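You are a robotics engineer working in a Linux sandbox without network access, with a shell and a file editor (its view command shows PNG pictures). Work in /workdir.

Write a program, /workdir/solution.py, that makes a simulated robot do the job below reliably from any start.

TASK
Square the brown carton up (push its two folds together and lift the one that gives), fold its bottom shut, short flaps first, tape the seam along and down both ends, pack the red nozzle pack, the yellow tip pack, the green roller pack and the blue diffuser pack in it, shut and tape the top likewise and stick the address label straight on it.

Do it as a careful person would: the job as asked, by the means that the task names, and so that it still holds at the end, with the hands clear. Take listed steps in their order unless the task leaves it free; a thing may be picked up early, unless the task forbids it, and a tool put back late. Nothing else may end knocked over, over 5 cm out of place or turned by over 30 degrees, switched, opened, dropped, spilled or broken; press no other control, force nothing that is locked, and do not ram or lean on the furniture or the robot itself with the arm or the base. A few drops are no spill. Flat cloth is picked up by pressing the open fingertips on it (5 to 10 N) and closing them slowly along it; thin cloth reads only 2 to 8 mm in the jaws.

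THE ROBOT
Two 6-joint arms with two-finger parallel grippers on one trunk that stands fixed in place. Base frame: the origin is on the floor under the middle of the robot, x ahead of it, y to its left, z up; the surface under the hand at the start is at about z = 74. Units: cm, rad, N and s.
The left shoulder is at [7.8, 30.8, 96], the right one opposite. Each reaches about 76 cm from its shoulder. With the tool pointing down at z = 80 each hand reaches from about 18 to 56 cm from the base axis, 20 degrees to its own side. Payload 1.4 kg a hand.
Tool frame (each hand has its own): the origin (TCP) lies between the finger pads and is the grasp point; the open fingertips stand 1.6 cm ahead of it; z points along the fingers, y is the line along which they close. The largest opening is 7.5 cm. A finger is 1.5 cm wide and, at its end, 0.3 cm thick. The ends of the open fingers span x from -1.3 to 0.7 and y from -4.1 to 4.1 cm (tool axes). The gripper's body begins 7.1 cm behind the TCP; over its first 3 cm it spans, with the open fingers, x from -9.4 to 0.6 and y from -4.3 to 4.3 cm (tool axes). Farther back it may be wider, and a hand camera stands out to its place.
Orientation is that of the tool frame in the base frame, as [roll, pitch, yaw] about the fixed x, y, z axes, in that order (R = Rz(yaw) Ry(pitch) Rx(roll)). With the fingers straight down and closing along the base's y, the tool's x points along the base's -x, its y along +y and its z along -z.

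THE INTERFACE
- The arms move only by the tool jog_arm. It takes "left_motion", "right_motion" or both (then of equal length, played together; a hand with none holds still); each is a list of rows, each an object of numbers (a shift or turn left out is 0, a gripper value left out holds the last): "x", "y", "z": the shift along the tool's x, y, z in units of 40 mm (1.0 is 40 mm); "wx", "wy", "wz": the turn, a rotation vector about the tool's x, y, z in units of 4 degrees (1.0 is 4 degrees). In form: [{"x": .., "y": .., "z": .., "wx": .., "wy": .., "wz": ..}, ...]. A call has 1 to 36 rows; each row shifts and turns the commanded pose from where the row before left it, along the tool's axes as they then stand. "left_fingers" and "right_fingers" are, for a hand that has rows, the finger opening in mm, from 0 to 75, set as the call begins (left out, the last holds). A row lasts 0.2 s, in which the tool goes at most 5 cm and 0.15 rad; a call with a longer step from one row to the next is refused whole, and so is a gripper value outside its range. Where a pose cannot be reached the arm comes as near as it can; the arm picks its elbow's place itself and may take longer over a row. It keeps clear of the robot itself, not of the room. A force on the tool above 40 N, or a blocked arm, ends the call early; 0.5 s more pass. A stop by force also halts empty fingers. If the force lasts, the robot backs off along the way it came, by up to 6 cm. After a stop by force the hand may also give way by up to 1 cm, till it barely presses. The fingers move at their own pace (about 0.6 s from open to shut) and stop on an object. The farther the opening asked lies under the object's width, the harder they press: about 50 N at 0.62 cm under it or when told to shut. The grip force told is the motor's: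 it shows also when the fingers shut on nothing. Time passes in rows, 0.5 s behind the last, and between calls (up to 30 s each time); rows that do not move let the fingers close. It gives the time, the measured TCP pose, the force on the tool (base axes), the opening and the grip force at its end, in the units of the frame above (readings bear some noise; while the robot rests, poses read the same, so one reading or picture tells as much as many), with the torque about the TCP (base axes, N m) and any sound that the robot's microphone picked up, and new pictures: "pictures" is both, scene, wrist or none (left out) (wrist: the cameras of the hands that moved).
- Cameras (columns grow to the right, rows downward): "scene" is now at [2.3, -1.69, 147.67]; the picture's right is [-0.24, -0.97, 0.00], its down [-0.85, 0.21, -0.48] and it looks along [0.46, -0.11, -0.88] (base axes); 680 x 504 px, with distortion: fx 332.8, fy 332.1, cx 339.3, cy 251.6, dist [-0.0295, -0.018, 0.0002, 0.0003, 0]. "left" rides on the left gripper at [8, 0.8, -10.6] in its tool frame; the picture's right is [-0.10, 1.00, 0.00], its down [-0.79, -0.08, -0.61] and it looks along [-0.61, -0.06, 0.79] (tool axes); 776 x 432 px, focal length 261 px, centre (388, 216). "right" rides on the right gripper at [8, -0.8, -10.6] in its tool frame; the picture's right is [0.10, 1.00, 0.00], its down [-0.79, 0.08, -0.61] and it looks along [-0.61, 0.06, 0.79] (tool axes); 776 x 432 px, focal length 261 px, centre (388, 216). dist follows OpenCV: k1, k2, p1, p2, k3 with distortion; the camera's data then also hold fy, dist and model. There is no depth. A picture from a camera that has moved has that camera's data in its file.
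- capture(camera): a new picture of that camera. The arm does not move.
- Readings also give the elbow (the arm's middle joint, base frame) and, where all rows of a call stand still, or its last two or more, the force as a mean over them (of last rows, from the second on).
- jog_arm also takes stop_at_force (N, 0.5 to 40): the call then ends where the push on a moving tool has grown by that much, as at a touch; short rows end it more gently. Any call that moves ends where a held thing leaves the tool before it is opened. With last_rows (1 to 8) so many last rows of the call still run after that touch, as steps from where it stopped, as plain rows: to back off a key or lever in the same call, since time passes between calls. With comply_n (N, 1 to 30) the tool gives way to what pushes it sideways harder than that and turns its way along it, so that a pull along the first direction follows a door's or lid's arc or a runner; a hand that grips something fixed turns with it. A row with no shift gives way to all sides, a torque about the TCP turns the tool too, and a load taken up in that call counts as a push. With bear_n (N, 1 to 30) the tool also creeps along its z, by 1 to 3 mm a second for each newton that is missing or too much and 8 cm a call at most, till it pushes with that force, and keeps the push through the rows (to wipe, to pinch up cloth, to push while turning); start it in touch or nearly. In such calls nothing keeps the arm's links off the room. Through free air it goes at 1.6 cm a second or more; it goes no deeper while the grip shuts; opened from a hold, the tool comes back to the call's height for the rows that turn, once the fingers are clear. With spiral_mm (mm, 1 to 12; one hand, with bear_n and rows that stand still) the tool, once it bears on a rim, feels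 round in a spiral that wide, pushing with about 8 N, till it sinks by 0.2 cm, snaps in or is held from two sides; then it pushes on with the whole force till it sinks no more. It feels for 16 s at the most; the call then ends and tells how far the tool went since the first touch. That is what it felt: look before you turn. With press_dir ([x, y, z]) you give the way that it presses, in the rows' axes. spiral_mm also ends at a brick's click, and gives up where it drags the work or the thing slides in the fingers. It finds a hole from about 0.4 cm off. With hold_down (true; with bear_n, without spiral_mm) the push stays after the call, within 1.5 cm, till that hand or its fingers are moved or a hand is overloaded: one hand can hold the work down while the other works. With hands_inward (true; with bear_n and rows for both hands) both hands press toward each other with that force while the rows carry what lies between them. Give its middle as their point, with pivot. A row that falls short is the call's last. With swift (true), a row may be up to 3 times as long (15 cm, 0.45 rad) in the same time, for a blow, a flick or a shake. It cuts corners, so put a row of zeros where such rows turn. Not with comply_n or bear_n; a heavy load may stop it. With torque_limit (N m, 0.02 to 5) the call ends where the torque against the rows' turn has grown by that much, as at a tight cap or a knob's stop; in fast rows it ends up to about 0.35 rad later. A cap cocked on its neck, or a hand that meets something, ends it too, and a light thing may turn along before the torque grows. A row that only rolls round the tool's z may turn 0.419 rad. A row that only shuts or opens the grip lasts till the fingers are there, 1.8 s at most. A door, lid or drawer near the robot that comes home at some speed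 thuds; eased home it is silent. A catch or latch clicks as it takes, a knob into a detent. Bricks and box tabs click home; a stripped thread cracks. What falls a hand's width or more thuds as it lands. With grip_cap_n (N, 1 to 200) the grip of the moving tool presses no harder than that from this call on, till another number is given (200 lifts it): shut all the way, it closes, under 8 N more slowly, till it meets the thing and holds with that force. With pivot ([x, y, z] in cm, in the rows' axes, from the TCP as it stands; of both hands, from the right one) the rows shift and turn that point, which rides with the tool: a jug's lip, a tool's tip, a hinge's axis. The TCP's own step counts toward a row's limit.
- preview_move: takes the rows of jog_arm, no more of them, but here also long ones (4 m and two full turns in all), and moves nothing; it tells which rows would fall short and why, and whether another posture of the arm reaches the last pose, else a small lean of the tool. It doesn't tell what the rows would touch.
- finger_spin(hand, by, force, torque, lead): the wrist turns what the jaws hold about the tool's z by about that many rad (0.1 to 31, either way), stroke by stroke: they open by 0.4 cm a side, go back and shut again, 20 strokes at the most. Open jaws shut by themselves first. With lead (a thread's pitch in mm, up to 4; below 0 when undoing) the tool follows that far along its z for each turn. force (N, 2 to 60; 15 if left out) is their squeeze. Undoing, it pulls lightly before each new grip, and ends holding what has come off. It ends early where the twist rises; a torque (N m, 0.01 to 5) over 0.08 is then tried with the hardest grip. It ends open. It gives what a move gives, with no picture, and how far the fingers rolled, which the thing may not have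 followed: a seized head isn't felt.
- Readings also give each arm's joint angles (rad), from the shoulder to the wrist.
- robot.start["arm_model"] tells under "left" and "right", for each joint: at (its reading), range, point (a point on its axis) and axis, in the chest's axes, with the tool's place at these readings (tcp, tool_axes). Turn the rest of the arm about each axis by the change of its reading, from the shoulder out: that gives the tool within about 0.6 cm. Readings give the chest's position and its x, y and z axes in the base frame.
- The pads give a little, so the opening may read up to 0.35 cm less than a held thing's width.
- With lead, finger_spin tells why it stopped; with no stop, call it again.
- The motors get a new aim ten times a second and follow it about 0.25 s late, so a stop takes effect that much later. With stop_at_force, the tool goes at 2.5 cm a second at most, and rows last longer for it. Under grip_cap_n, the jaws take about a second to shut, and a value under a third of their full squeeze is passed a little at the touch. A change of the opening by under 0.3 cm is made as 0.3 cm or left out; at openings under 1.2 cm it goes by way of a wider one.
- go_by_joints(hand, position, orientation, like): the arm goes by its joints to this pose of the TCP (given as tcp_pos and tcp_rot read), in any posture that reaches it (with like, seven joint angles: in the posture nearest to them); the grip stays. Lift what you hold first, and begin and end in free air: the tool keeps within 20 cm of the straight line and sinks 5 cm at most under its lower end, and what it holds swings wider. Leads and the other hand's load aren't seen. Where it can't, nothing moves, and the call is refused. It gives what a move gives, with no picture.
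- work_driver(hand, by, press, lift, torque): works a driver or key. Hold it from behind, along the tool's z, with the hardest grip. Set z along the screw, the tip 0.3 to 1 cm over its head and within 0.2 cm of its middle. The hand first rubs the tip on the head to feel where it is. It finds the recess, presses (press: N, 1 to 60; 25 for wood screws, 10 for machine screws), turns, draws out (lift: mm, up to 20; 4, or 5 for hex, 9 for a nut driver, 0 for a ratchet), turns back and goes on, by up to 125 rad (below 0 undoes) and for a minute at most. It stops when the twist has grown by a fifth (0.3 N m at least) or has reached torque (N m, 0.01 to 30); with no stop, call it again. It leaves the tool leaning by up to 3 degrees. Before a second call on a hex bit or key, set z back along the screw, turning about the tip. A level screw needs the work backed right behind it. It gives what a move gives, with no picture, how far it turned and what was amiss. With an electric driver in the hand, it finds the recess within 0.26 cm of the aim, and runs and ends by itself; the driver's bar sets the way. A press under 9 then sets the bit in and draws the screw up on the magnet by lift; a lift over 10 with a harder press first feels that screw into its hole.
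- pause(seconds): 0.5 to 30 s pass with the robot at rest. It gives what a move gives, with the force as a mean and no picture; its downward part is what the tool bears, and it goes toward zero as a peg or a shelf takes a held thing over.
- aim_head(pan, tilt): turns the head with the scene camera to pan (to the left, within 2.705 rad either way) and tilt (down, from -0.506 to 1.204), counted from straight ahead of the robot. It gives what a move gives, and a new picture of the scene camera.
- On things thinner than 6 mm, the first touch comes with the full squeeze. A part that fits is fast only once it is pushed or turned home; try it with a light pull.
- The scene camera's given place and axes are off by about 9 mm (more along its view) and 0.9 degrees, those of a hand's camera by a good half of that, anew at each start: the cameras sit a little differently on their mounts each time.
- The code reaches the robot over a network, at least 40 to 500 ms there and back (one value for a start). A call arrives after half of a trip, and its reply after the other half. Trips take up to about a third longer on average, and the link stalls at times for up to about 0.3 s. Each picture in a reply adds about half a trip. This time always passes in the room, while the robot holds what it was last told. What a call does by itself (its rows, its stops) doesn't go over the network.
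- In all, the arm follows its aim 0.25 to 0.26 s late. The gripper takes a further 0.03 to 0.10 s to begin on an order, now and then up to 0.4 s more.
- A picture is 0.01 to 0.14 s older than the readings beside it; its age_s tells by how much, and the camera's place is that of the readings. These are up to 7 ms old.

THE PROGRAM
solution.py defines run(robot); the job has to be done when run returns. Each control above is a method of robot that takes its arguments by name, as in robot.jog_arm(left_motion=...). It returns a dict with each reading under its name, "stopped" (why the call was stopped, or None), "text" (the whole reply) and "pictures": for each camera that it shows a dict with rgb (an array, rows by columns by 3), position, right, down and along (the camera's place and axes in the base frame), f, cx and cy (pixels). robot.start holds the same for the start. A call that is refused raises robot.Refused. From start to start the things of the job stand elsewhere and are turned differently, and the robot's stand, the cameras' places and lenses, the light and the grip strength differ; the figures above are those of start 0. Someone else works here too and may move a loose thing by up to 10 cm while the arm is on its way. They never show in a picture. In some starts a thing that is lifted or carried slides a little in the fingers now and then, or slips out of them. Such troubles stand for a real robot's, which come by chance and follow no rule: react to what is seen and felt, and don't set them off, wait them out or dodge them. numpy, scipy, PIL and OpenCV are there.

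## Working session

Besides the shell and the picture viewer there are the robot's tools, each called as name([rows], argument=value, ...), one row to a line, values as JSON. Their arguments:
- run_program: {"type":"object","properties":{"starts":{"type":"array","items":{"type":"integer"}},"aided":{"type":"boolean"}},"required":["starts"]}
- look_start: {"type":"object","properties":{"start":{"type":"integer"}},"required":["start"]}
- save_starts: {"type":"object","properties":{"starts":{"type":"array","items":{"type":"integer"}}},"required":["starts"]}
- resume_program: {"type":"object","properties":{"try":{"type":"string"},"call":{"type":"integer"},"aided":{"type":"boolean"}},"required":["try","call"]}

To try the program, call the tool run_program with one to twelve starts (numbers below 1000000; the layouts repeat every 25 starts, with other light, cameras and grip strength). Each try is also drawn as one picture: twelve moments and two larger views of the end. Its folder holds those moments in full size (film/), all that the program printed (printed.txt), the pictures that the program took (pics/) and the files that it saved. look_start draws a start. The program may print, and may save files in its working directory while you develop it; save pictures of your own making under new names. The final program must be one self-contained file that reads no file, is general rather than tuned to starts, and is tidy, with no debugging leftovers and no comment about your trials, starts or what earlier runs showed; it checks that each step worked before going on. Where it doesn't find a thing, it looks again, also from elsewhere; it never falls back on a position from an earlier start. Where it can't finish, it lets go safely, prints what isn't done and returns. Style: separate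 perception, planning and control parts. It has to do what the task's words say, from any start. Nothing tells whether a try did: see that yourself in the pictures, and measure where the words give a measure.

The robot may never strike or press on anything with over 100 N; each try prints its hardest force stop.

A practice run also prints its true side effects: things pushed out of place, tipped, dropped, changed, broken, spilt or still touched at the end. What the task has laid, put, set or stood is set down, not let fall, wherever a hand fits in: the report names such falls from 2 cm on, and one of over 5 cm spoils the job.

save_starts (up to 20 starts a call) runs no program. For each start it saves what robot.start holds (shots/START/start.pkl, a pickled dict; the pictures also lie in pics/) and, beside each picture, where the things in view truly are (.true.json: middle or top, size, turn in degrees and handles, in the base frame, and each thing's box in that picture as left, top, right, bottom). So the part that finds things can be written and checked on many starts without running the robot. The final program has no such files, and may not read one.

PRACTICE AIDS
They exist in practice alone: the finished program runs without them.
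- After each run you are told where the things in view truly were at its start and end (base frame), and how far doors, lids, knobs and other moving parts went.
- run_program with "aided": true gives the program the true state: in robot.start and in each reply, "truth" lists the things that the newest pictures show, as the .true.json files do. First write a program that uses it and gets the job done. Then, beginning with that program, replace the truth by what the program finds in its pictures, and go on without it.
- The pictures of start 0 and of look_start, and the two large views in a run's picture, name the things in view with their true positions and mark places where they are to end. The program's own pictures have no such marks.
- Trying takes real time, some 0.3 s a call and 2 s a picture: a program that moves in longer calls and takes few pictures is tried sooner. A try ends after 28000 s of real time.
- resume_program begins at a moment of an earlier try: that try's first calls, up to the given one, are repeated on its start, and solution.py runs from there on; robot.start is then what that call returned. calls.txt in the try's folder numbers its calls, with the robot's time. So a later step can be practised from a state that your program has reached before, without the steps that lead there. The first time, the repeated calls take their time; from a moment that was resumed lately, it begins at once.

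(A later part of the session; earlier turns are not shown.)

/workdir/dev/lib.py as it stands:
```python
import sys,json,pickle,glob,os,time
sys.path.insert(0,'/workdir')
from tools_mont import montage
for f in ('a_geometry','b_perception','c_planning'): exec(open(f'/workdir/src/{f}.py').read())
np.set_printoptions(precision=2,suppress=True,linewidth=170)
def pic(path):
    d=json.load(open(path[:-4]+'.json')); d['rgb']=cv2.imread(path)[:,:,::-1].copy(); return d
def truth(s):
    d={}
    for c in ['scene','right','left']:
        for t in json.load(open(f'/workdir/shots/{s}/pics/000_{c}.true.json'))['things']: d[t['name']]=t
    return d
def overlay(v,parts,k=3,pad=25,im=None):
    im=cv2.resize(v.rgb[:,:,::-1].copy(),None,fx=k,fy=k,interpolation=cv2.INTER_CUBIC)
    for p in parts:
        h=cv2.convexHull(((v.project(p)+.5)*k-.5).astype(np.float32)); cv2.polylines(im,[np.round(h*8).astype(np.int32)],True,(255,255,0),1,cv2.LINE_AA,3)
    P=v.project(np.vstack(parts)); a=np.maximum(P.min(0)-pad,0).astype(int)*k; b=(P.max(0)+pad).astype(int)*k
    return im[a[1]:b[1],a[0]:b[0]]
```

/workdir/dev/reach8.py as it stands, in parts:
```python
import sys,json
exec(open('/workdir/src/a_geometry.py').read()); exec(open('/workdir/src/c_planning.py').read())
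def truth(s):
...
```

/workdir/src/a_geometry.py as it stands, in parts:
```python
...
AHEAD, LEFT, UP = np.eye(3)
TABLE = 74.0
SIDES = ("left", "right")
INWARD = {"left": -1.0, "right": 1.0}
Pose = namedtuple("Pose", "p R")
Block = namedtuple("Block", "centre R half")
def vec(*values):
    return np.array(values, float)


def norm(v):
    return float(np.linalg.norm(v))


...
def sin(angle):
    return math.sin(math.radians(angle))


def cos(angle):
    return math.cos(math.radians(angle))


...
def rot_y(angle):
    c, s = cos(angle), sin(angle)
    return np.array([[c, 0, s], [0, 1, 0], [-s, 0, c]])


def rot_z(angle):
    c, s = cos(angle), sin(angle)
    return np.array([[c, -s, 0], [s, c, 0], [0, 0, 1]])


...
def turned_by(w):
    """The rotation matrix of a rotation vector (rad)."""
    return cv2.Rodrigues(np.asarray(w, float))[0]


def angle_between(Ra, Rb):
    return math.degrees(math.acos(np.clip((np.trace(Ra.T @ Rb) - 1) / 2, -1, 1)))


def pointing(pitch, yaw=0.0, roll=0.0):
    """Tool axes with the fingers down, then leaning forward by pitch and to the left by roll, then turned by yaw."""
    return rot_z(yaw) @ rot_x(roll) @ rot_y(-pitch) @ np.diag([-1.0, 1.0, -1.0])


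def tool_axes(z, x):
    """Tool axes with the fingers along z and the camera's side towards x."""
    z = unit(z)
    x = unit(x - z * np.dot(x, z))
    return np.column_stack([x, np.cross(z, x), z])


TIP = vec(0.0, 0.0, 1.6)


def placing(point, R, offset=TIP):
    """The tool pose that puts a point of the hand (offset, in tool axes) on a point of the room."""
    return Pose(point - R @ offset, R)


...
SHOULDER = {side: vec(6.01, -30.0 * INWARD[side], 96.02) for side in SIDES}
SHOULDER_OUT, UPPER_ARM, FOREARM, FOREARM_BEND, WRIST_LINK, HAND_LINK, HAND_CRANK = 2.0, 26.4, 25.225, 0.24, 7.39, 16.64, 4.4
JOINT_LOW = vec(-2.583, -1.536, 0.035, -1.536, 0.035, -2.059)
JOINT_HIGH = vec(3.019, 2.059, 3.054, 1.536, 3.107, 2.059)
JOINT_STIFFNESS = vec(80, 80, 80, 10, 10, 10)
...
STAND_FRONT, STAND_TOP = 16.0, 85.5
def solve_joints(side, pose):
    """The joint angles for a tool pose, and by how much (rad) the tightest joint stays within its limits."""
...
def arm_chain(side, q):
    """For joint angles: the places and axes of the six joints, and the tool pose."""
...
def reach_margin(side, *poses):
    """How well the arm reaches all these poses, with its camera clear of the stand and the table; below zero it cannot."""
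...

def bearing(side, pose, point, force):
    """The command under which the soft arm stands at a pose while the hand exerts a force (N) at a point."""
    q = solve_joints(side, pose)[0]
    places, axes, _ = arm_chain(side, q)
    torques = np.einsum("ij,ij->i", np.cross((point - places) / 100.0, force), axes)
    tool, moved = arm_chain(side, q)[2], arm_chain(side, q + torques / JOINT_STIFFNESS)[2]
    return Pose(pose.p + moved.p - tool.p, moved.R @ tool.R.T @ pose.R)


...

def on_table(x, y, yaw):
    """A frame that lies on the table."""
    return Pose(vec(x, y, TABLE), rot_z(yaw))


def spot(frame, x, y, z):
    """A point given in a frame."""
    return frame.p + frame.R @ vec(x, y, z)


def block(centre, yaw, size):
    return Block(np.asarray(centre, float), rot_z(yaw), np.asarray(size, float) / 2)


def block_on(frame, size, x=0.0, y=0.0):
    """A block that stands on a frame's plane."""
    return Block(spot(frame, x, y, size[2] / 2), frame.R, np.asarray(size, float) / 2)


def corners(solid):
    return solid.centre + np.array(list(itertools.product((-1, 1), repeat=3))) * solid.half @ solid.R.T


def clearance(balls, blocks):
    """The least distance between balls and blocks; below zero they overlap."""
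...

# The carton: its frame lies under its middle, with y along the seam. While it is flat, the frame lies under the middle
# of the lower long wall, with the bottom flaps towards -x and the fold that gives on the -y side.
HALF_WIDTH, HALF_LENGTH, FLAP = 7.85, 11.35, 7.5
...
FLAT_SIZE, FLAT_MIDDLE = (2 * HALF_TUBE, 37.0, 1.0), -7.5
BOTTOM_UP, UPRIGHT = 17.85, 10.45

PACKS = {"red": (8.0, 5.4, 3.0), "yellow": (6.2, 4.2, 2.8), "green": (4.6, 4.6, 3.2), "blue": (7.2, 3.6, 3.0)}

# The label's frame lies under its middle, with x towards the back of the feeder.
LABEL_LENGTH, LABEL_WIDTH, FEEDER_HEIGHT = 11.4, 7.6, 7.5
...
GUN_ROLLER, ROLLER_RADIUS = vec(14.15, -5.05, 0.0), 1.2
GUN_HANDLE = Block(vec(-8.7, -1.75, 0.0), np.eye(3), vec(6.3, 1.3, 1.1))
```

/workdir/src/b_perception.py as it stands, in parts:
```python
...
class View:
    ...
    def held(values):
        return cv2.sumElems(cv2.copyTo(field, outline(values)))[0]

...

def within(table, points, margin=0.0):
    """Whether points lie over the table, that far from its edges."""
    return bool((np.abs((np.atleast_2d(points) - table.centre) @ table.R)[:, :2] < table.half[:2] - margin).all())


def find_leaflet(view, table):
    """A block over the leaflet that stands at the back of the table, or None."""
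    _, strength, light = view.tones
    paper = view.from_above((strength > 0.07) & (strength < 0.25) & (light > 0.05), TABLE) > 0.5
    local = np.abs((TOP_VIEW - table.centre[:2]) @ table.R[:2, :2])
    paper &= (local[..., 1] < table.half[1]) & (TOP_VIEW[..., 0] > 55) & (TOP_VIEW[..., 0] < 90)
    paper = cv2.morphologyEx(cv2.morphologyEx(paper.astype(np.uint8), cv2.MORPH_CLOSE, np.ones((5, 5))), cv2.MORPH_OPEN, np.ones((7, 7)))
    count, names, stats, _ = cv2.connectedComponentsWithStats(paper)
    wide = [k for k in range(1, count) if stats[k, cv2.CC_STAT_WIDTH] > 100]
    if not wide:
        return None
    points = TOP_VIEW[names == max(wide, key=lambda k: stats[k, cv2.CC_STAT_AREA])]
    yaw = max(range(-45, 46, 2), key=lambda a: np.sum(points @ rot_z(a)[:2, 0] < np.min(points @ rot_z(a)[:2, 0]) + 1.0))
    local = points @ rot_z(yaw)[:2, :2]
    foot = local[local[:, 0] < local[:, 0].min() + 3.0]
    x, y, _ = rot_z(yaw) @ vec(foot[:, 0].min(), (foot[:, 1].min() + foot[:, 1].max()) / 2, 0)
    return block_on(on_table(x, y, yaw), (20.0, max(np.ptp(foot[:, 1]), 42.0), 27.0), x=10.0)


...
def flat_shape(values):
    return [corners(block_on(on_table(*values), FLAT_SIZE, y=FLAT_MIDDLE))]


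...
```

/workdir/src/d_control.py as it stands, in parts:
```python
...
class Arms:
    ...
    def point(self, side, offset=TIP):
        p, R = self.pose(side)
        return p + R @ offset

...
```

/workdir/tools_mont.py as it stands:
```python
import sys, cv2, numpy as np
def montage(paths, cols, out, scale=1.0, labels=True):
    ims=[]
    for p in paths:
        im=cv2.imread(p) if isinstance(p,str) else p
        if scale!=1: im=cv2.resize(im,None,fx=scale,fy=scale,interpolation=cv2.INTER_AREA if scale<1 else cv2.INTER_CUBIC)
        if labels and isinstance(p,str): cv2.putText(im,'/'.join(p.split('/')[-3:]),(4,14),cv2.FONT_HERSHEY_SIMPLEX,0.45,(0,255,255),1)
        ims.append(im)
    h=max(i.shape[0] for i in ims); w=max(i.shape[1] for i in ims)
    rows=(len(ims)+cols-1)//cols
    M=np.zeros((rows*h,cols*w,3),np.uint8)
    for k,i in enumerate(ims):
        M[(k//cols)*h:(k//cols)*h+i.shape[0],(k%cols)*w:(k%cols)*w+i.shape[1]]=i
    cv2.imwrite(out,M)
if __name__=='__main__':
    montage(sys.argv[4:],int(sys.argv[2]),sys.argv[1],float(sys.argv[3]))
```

```bash
cd /workdir; cp -r src src_old; python3 - <<'E'
import re
p='src/a_geometry.py'; s=open(p).read()
s=s.replace('''TIP = vec(0.0, 0.0, 1.6)

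''','''def leaning(azimuth, lean, camera):
    """Tool axes with one finger above the other, leaning towards an azimuth, and the camera to the left (1) or right (-1)."""
    return tool_axes(rot_z(azimuth) @ vec(sin(lean), 0, -cos(lean)), rot_z(azimuth) @ LEFT * camera)


TIP = vec(0.0, 0.0, 1.6)
FINGER_THICKNESS, FULL_OPENING = 0.3, 7.5


def finger_edge(sign, opening=0.0):
    """The outer edge of one fingertip, in tool axes."""
    return TIP + LEFT * sign * (opening / 2 + FINGER_THICKNESS)

''')
s=s.replace('''def bearing(side, pose, point, force):
    """The command under which the soft arm stands at a pose while the hand exerts a force (N) at a point."""
    q = solve_joints(side, pose)[0]
    places, axes, _ = arm_chain(side, q)
    torques = np.einsum("ij,ij->i", np.cross((point - places) / 100.0, force), axes)
    tool, moved = arm_chain(side, q)[2], arm_chain(side, q + torques / JOINT_STIFFNESS)[2]
''','''def bearing(side, pose, *loads):
    """The command under which the soft arm stands at a pose while the hand exerts forces; a load is (point, force in N)."""
    q = solve_joints(side, pose)[0]
    places, axes, tool = arm_chain(side, q)
    torques = sum(np.einsum("ij,ij->i", np.cross((point - places) / 100.0, force), axes) for point, force in loads)
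    moved = arm_chain(side, q + torques / JOINT_STIFFNESS)[2]
''')
s=s.replace('''def on_table(x, y, yaw):''','''def azimuth_from(side, point):
    """The direction in which an arm stretches towards a point."""
    return math.degrees(math.atan2(point[1] - SHOULDER[side][1], point[0] - SHOULDER[side][0]))


def on_table(x, y, yaw):''')
s=s.replace('''# The carton: its frame''','''def gap_between(solid, blocks):
    """The distance along the table between a block that stands on it and other blocks."""
    across = [np.linspace(-half, half, 2 + int(half)) for half in solid.half[:2]]
    points = [vec(*(solid.centre + solid.R @ vec(x, y, 0))[:2], TABLE + 0.5, 0.0) for x, y in itertools.product(*across)]
    return clearance(np.array(points), blocks)


def within(table, points, margin=0.0):
    """Whether points lie over the table, that far from its edges."""
    return bool((np.abs((np.atleast_2d(points) - table.centre) @ table.R)[:, :2] < table.half[:2] - margin).all())


def alike(a, b, distance, angle):
    return norm(a.p - b.p) < distance and angle_between(a.R, b.R) < angle


# The carton: its frame''')
s=s.replace('''BOTTOM_UP, UPRIGHT = 17.85, 10.45
''','''BOTTOM_UP, UPRIGHT = 17.85, 10.45
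SHORT_HINGE, LONG_HINGE = -0.6, -0.25
FOLD_BRACED, FOLD_GIVING, SHORT_WALL = 11.0, -26.0, 15.0
''')
s=s.replace('''GUN_HANDLE = Block(vec(-8.7, -1.75, 0.0), np.eye(3), vec(6.3, 1.3, 1.1))
''','''GUN_HANDLE = Block(vec(-8.7, -1.75, 0.0), np.eye(3), vec(6.3, 1.3, 1.1))


def flat_block(frame):
    return block_on(frame, FLAT_SIZE, y=FLAT_MIDDLE)


def box_block(frame, height):
    return block_on(frame, (2 * HALF_WIDTH, 2 * HALF_LENGTH, height))


def feeder_block(label):
    return block_on(label, (11.8, 12.0, FEEDER_HEIGHT), x=2.6)


def gun_blocks(frame):
    return [block_on(frame, (12.6, 2.6, 4.0), -8.7, -1.75), block_on(frame, (10.8, 10.8, 5.6), 3.75, 0.85),
            block_on(frame, (8.0, 7.5, 5.8), 12.0, -2.7)]
''')
open(p,'w').write(s)
p='src/b_perception.py'; s=open(p).read()
a=s.index('def within(table'); b=s.index('def find_leaflet')
s=s[:a]+s[b:]
s=s.replace("[corners(block_on(on_table(*values), FLAT_SIZE, y=FLAT_MIDDLE))]","[corners(flat_block(on_table(*values)))]")
open(p,'w').write(s)
E
cat > src/c_planning.py <<'E'


# =====================================================================================================================
# Planning: what the hands would hit, ways that keep clear of it, and the hands' poses for each step of the job.
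# =====================================================================================================================

TABLE_BLOCK = block((70.0, 0.0, TABLE - 10.0), 0.0, (110.0, 200.0, 20.0))
ROBOT_BLOCKS = [block((0.0, 0.0, STAND_TOP - 20.0), 0.0, (2 * STAND_FRONT + 1.0, 95.0, 41.0)),
                block((-2.5, 0.0, 120.0), 0.0, (12.0, 12.0, 70.0))]
PARKED = {side: Pose(vec(20.0, -50.0 * INWARD[side], 98.0), pointing(10, -55 * INWARD[side])) for side in SIDES}


def other(side):
    return SIDES[side == "left"]


@functools.lru_cache(maxsize=64)
def hand_balls(side, opening):
    """Balls (x, y, z, radius in tool axes) that cover the fingers, the gripper's body and the hand camera."""
    balls = []
    for back in np.linspace(0.0, 8.7, 7):
        for x in np.linspace(0.6, -0.7 - back, 2 + int(back / 2)):
            for y in (opening / 2, opening / 2 + min(FINGER_THICKNESS + 0.25 * back, 2.2)):
                balls += [(x, y, 1.6 - back, 0.0), (x, -y, 1.6 - back, 0.0)]
    balls += [(x, y, -8.6, 1.5) for x in (-8.0, -5.6, -3.2, -0.8) for y in (-3.0, 0.0, 3.0)]
    balls += [(-HAND_CRANK, 0.0, z, 3.3) for z in (-11.5, -14.0, -16.6)]
    y = -0.8 * INWARD[side]
    return np.array(balls + [(2.0, y, -11.5, 1.0), (4.5, y, -11.5, 1.0), (8.3, y, -11.2, 2.0)])


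def arm_balls(side, pose, hand):
    """Balls (x, y, z, radius in the room) that cover a hand at a pose and its arm."""
    places, axes, _ = arm_chain(side, solve_joints(side, pose)[0])
    shoulder, elbow, wrist, bend = places[1:5]
    links = [np.r_[end + (elbow - end) * t, 4.0] for end in (wrist, shoulder) for t in (0.0, 0.25, 0.5, 0.75)]
    links += [np.r_[point - 5.5 * INWARD[side] * axes[4], 3.5] for point in (bend, (bend + wrist) / 2)]
    return np.vstack([np.column_stack([pose.p + hand[:, :3] @ pose.R.T, hand[:, 3]]), links, np.r_[elbow, 4.0]])


def ball_clearance(a, b):
    a, b = a[a[:, 3] > 0], np.vstack([b[b[:, 3] > 0], b[b[:, 3] == 0][::3]])
    return (np.linalg.norm(a[:, None, :3] - b[None, :, :3], axis=2) - a[:, None, 3] - b[None, :, 3]).min()


def fitness(side, poses, hand, blocks, touched=()):
    """Above zero where an arm reaches the poses and keeps clear of the blocks; only the fingers may meet what is touched."""
    margin = min(reach_margin(side, *poses), 0.15)
    for pose in poses:
        if margin > 0:
            balls = arm_balls(side, pose, hand)
            margin = min(margin, (clearance(balls, blocks) - 0.6) / 10, clearance(balls[balls[:, 3] > 0], [TABLE_BLOCK, *touched]) / 10)
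    return margin


def best_of(options, rate, cost=lambda option: 0.0):
    """Of the options that rate above zero, the best once its cost is taken off; None if there is none."""
    best, highest = None, -np.inf
    for price, option in sorted(((cost(option), option) for option in options), key=lambda pair: pair[0]):
        if 0.15 - price <= highest:
            break
        rating = min(rate(option), 0.15)
        if rating > 0 and rating - price > highest:
            best, highest = option, rating - price
    return best


def joint_line(a, b):
    count = int(np.abs((b - a) * (12, 12, 8, 8, 8, 8)).max()) + 1
    return [a + (b - a) * (k + 1) / count for k in range(count)]


def plan_travel(side, start, goal, hand, blocks, other_arm, keep):
    """Tool poses from start to goal that keep clear of the blocks and the other arm, or None."""
    blocks = [*blocks, TABLE_BLOCK, *ROBOT_BLOCKS]

    def room(pose):
        balls = arm_balls(side, pose, hand)
        return min(clearance(balls, blocks), ball_clearance(balls, other_arm) - 1.0)

    ends = [(pose, room(pose)) for pose in (start, goal)]

    def free(a, b):
        for q in joint_line(a, b):
            pose = arm_chain(side, q)[2]
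            need = min([keep] + [at - 0.2 + 0.2 * norm(pose.p - end.p) for end, at in ends])
            if room(pose) < need:
                return False
        return True

    random = np.random.default_rng(0)
    first, last = (np.clip(solve_joints(side, pose)[0], JOINT_LOW, JOINT_HIGH) for pose in (start, goal))
    trees = [[first]], [[last]]
    way = [first, last] if free(first, last) else None
    for attempt in range(900):
        if way:
            break
        grown, facing = trees[attempt % 2], trees[1 - attempt % 2]
        branch = grown[random.integers(len(grown))]
        pose = arm_chain(side, branch[-1])[2]
        step = (5 * UP - 4 * pose.R[:, 2]) * random.uniform(0, 2) + random.normal(0, 4, 3)
        q, margin = solve_joints(side, Pose(pose.p + step, turned_by(random.normal(0, 0.2, 3)) @ pose.R))
        if margin < 0.05 or not free(branch[-1], q):
            continue
        grown.append(branch + [q])
        nearest = min(facing, key=lambda b: norm(b[-1] - q))
        if free(q, nearest[-1]):
            way = (grown[-1] + nearest[::-1])[::1 - 2 * (attempt % 2)]
    if not way:
        return None
    joints, at = [], 0
    while at < len(way) - 1:
        far = next(k for k in range(len(way) - 1, at, -1) if k == at + 1 or free(way[at], way[k]))
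        joints += joint_line(way[at], way[far])
        at = far
    return [arm_chain(side, q)[2] for q in joints[:-1]] + [goal]


def in_step(ways, hands):
    """Both arms' ways stretched to one length, or None if the arms would then meet."""
    count = max(map(len, ways.values()))
    stretched = {side: [way[math.ceil((k + 1) * len(way) / count) - 1] for k in range(count)] for side, way in ways.items()}
    for left, right in zip(stretched["left"][:-1], stretched["right"]):
        if ball_clearance(arm_balls("left", left, hands["left"]), arm_balls("right", right, hands["right"])) < 4.0:
            return None
    return stretched
E
cat > src/c_poses.py <<'E'


# --- The flaps ---

def short_flap_pose(side, box, top, angle, force=0.0):
    """A shut hand that folds the short flap on its side to an angle."""
    m = INWARD[side]
    tip = spot(box, 0, -m * (11.15 - 6.0 * sin(angle) + 0.9 * cos(angle)), top + SHORT_HINGE + 6.0 * cos(angle) + 0.4 * sin(angle))
    pose = placing(tip, box.R @ pointing(np.interp(angle, (60, 130), (40, 24)), m * 90))
    return bearing(side, pose, (tip, box.R @ vec(0, m * cos(angle), -sin(angle)) * force))


def long_flap_poses(side, box, top, angle, force=0.0, back=0.0):
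    """One hand folds a long flap, the right the far one and the left the near one, while the other braces the box."""
    m, hinge = INWARD[side], top + LONG_HINGE
    radius, way = np.interp(angle, (45, 90), (5.6, 5.0)), np.interp(angle, (0, 15, 75, 90), (10, 12, 68, 90))
    tip = spot(box, m * (7.7 - radius * sin(angle) + 0.5 * cos(angle) + back * (1 + 0.2 * m)), 0.5 * m,
               hinge + radius * cos(angle) + 0.3 * sin(angle) + 0.2 * back)
    wall, axes = (vec(-8.2, -1.0, -1.5), pointing(55, -35)) if side == "right" else (vec(8.8, 1.5, -2.0), pointing(50, 75))
    wall = spot(box, wall[0] - 0.8 * m * back, wall[1], hinge + wall[2])
    return {side: bearing(side, placing(tip, box.R @ pointing(45, m * 55)), (tip, box.R @ vec(-m * cos(way), 0, -sin(way)) * force)),
            other(side): bearing(other(side), placing(wall, box.R @ axes), (wall, box.R @ AHEAD * m * 0.85 * force * cos(angle)))}


# --- The packs ---

# Where a pack goes in the box: the hand's place across and along, its lean and pitch, and how far off its middle the pack is held.
Slot = namedtuple("Slot", "across along lean pitch overhang")
SLOTS = {"red": Slot(-2.7, -1.8, -7, 12, 2.4), "yellow": Slot(3.6, -6.0, 12, 34, -1.2),
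         "green": Slot(-2.9, -6.2, -7, 34, -0.6), "blue": Slot(4.0, -1.8, 12, 12, 2.0)}
GRIP_HEIGHT, BOX_FLOOR = 2.4, 0.7


def packing_way(box, slot):
    """The left hand's poses from above the open box down to a slot."""
    def at(across, along, height, lean, pitch):
        return Pose(spot(box, across, along, height), box.R @ rot_y(-lean) @ pointing(pitch, -90))
    low = BOX_FLOOR + GRIP_HEIGHT
    return [at(0, -6.1, 22.0, 0, 36), at(0, -6.1, 11.5, 0, 36), at(slot.across, slot.along - 0.2, low + 3.5, slot.lean, slot.pitch),
            at(slot.across, slot.along, low, slot.lean, slot.pitch)]


def station_poses(box):
    """The most demanding poses of folding and packing, for each hand."""
    poses = {side: [] for side in SIDES}
    for side, top in itertools.product(SIDES, (BOTTOM_UP, UPRIGHT)):
        poses[side] += [short_flap_pose(side, box, top, angle) for angle in (-30, 143)]
        for angle, force, back in ((0, 0, 2.5), (45, 8, 0), (90, 10, 0)):
            for hand, pose in long_flap_poses(side, box, top, angle, force, back).items():
                poses[hand].append(pose)
    for slot in SLOTS.values():
        poses["left"] += packing_way(box, slot)
    return poses
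E
sed -i "s/('a_geometry','b_perception','c_planning')/('a_geometry','b_perception','c_planning','c_poses')/" dev/lib.py
cd dev; cat > t9.py <<'E'
from lib import *
for y in range(-10,7,2):
    print('%3d'%y,end=' ')
    for x in range(36,53,2):
        P=station_poses(on_table(x,y,0)); m=[(solve_joints(s,p)[1],s[0],i) for s in SIDES for i,p in enumerate(P[s])]
        print('%5.2f%s%-2d'%min(m),end=' ')
    print()
box=on_table(44,-3,0)
walls=[Block(spot(box,x,y,9),box.R,vec(a,b,9)) for x,y,a,b in ((7.67,0,.2,11.3),(-7.67,0,.2,11.3),(0,11.15,7.8,.2),(0,-11.15,7.8,.2))]
for n,sl in SLOTS.items(): print(n,[round(float(clearance(arm_balls('left',p,hand_balls('left',PACKS[n][1]+.8)),walls)),1) for p in packing_way(box,sl)],[round(solve_joints('left',p)[1],2) for p in packing_way(box,sl)])
E
python3 t9.py
```

```text
-10  0.14l18  0.04l18 -0.07l18 -0.17l18 -0.28l18 -0.40l18 -0.51l18 -0.63l18 -0.75l18 
 -8  0.24r6   0.17l18  0.06l18 -0.05l18 -0.16l18 -0.28l18 -0.40l18 -0.52l18 -0.64l18 
 -6  0.30r6   0.29r6   0.18l18  0.07l18 -0.05l18 -0.17l18 -0.29l18 -0.41l18 -0.54l18 
 -4  0.36r6   0.34r6   0.28l16  0.17l16  0.05l16 -0.07l16 -0.19l16 -0.32l16 -0.45l16 
 -2  0.41r6   0.39r6   0.37r6   0.26l16  0.14l16  0.02l16 -0.11l16 -0.23l16 -0.37l16 
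  0  0.42l13  0.45l0   0.42l0   0.35l16  0.22l16  0.10l16 -0.03l16 -0.16l16 -0.29l16 
  2  0.34l13  0.37l13  0.37l0   0.34l0   0.23r8   0.10r8  -0.04r8  -0.17r8  -0.31r8  
  4  0.27l13  0.30l13  0.32l0   0.29r8   0.16r8   0.03r8  -0.10r8  -0.24r8  -0.37r8  
  6  0.20l13  0.24l13  0.27l0   0.21r8   0.08r8  -0.04r8  -0.17r8  -0.31r8  -0.44r8  
red [4.6, 1.8, 0.3, 0.3] [0.1, 0.41, 0.12, 0.17]
yellow [4.6, 1.8, 0.3, 0.3] [0.1, 0.41, 0.51, 0.55]
green [4.6, 1.8, 0.3, 0.3] [0.1, 0.41, 0.45, 0.5]
blue [4.6, 1.8, 0.4, 0.3] [0.1, 0.41, 0.21, 0.26]
```

```bash
cd /workdir/dev; sed -i 's/np.ones((5, 5))), cv2.MORPH_OPEN, np.ones((7, 7)))$/np.ones((15, 15))), cv2.MORPH_OPEN, np.ones((7, 7)))/' ../src/b_perception.py; grep -n "15, 15" ../src/b_perception.py; python3 t2.py | grep -v "red\b" | cut -c1-230
```

```text
182:    paper = cv2.morphologyEx(cv2.morphologyEx(paper.astype(np.uint8), cv2.MORPH_CLOSE, np.ones((15, 15))), cv2.MORPH_OPEN, np.ones((7, 7)))
0 mount [-0.27  1.13 -0.23] [ 0.17 -0.02 -0.57] 0.2s
  table [32.8 34.8] [ 32.8 -90. ] 0.0 leaflet (array([ 97.11, -28.24,  87.5 ]), -1, np.float64(21.0))
  flat [-0.3  -0.05] 1.1 (0.01 0.98)  gun [ 64.04 -64.4 ] 34.5 (0.04 0.96)  label [-0.13  0.07] 0.5 (0.04 0.98)
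12 mount [ 0.69 -0.19 -0.22] [ 0.86 -0.56 -0.19] 0.1s
  table [33.  39.8] [ 33. -90.] 0.0 leaflet (array([ 94.09, -36.77,  87.5 ]), 3, np.float64(21.696004245682165))
  flat [ 0.03 -0.02] 0.3 (0.01 0.97)  gun [ 65.09 -57.79] -9.2 (0.06 0.95)  label [-0.03  0.08] 0.5 (0.01 0.99)
16 mount [ 0.   -0.32 -0.97] [-0.57  0.37 -0.21] 0.1s
  table [37.6 44.8] [ 37.6 -84.4] 0.0 leaflet (array([ 87.12, -21.82,  87.5 ]), -5, np.float64(21.293639085040624))
  flat [-0.31 -0.11] 0.6 (0.01 0.97)  gun [-0.23  0.15] 0.1 (0.02 0.96)  label [-0.18  0.01] 0.7 (0.01 0.99)
21 mount [-0.13  0.42 -1.53] [-0.62  0.44  0.31] 0.1s
  table [28.2 34.6] [ 28.2 -90. ] 0.0 leaflet (array([ 90.67, -35.83,  87.5 ]), -1, np.float64(21.296755906831436))
  flat [ 0.14 -0.1 ] 0.7 (0.02 0.97)  gun [0.04 0.08] -0.2 (0.03 0.96)  label [ 0.09 -0.05] 0.4 (0.01 0.99)
3 mount [-0.   -0.23  0.37] [ 0.37 -0.84  0.24] 0.1s
  table [28.  34.8] [ 28. -90.] 0.0 leaflet (array([ 89.96, -35.72,  87.5 ]), -5, np.float64(21.38454298057503))
  flat [-0.32  0.11] 1.2 (0.01 0.98)  gun [ 58.63 -64.3 ] 30.7 (0.04 0.96)  label [-0.11  0.11] -0.7 (0.01 0.99)
9 mount [-0.03 -0.21  0.9 ] [-0.07 -0.2   0.04] 0.1s
  table [33.  34.8] [ 33. -90.] 0.0 leaflet (array([ 92.03, -32.52,  87.5 ]), -1, np.float64(21.605436418596998))
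  flat [0.08 0.2 ] 0.6 (0.01 0.97)  gun [ 60.3  -62.35] 30.4 (0.04 0.96)  label [0.09 0.16] 0.5 (0.02 1.00)
```

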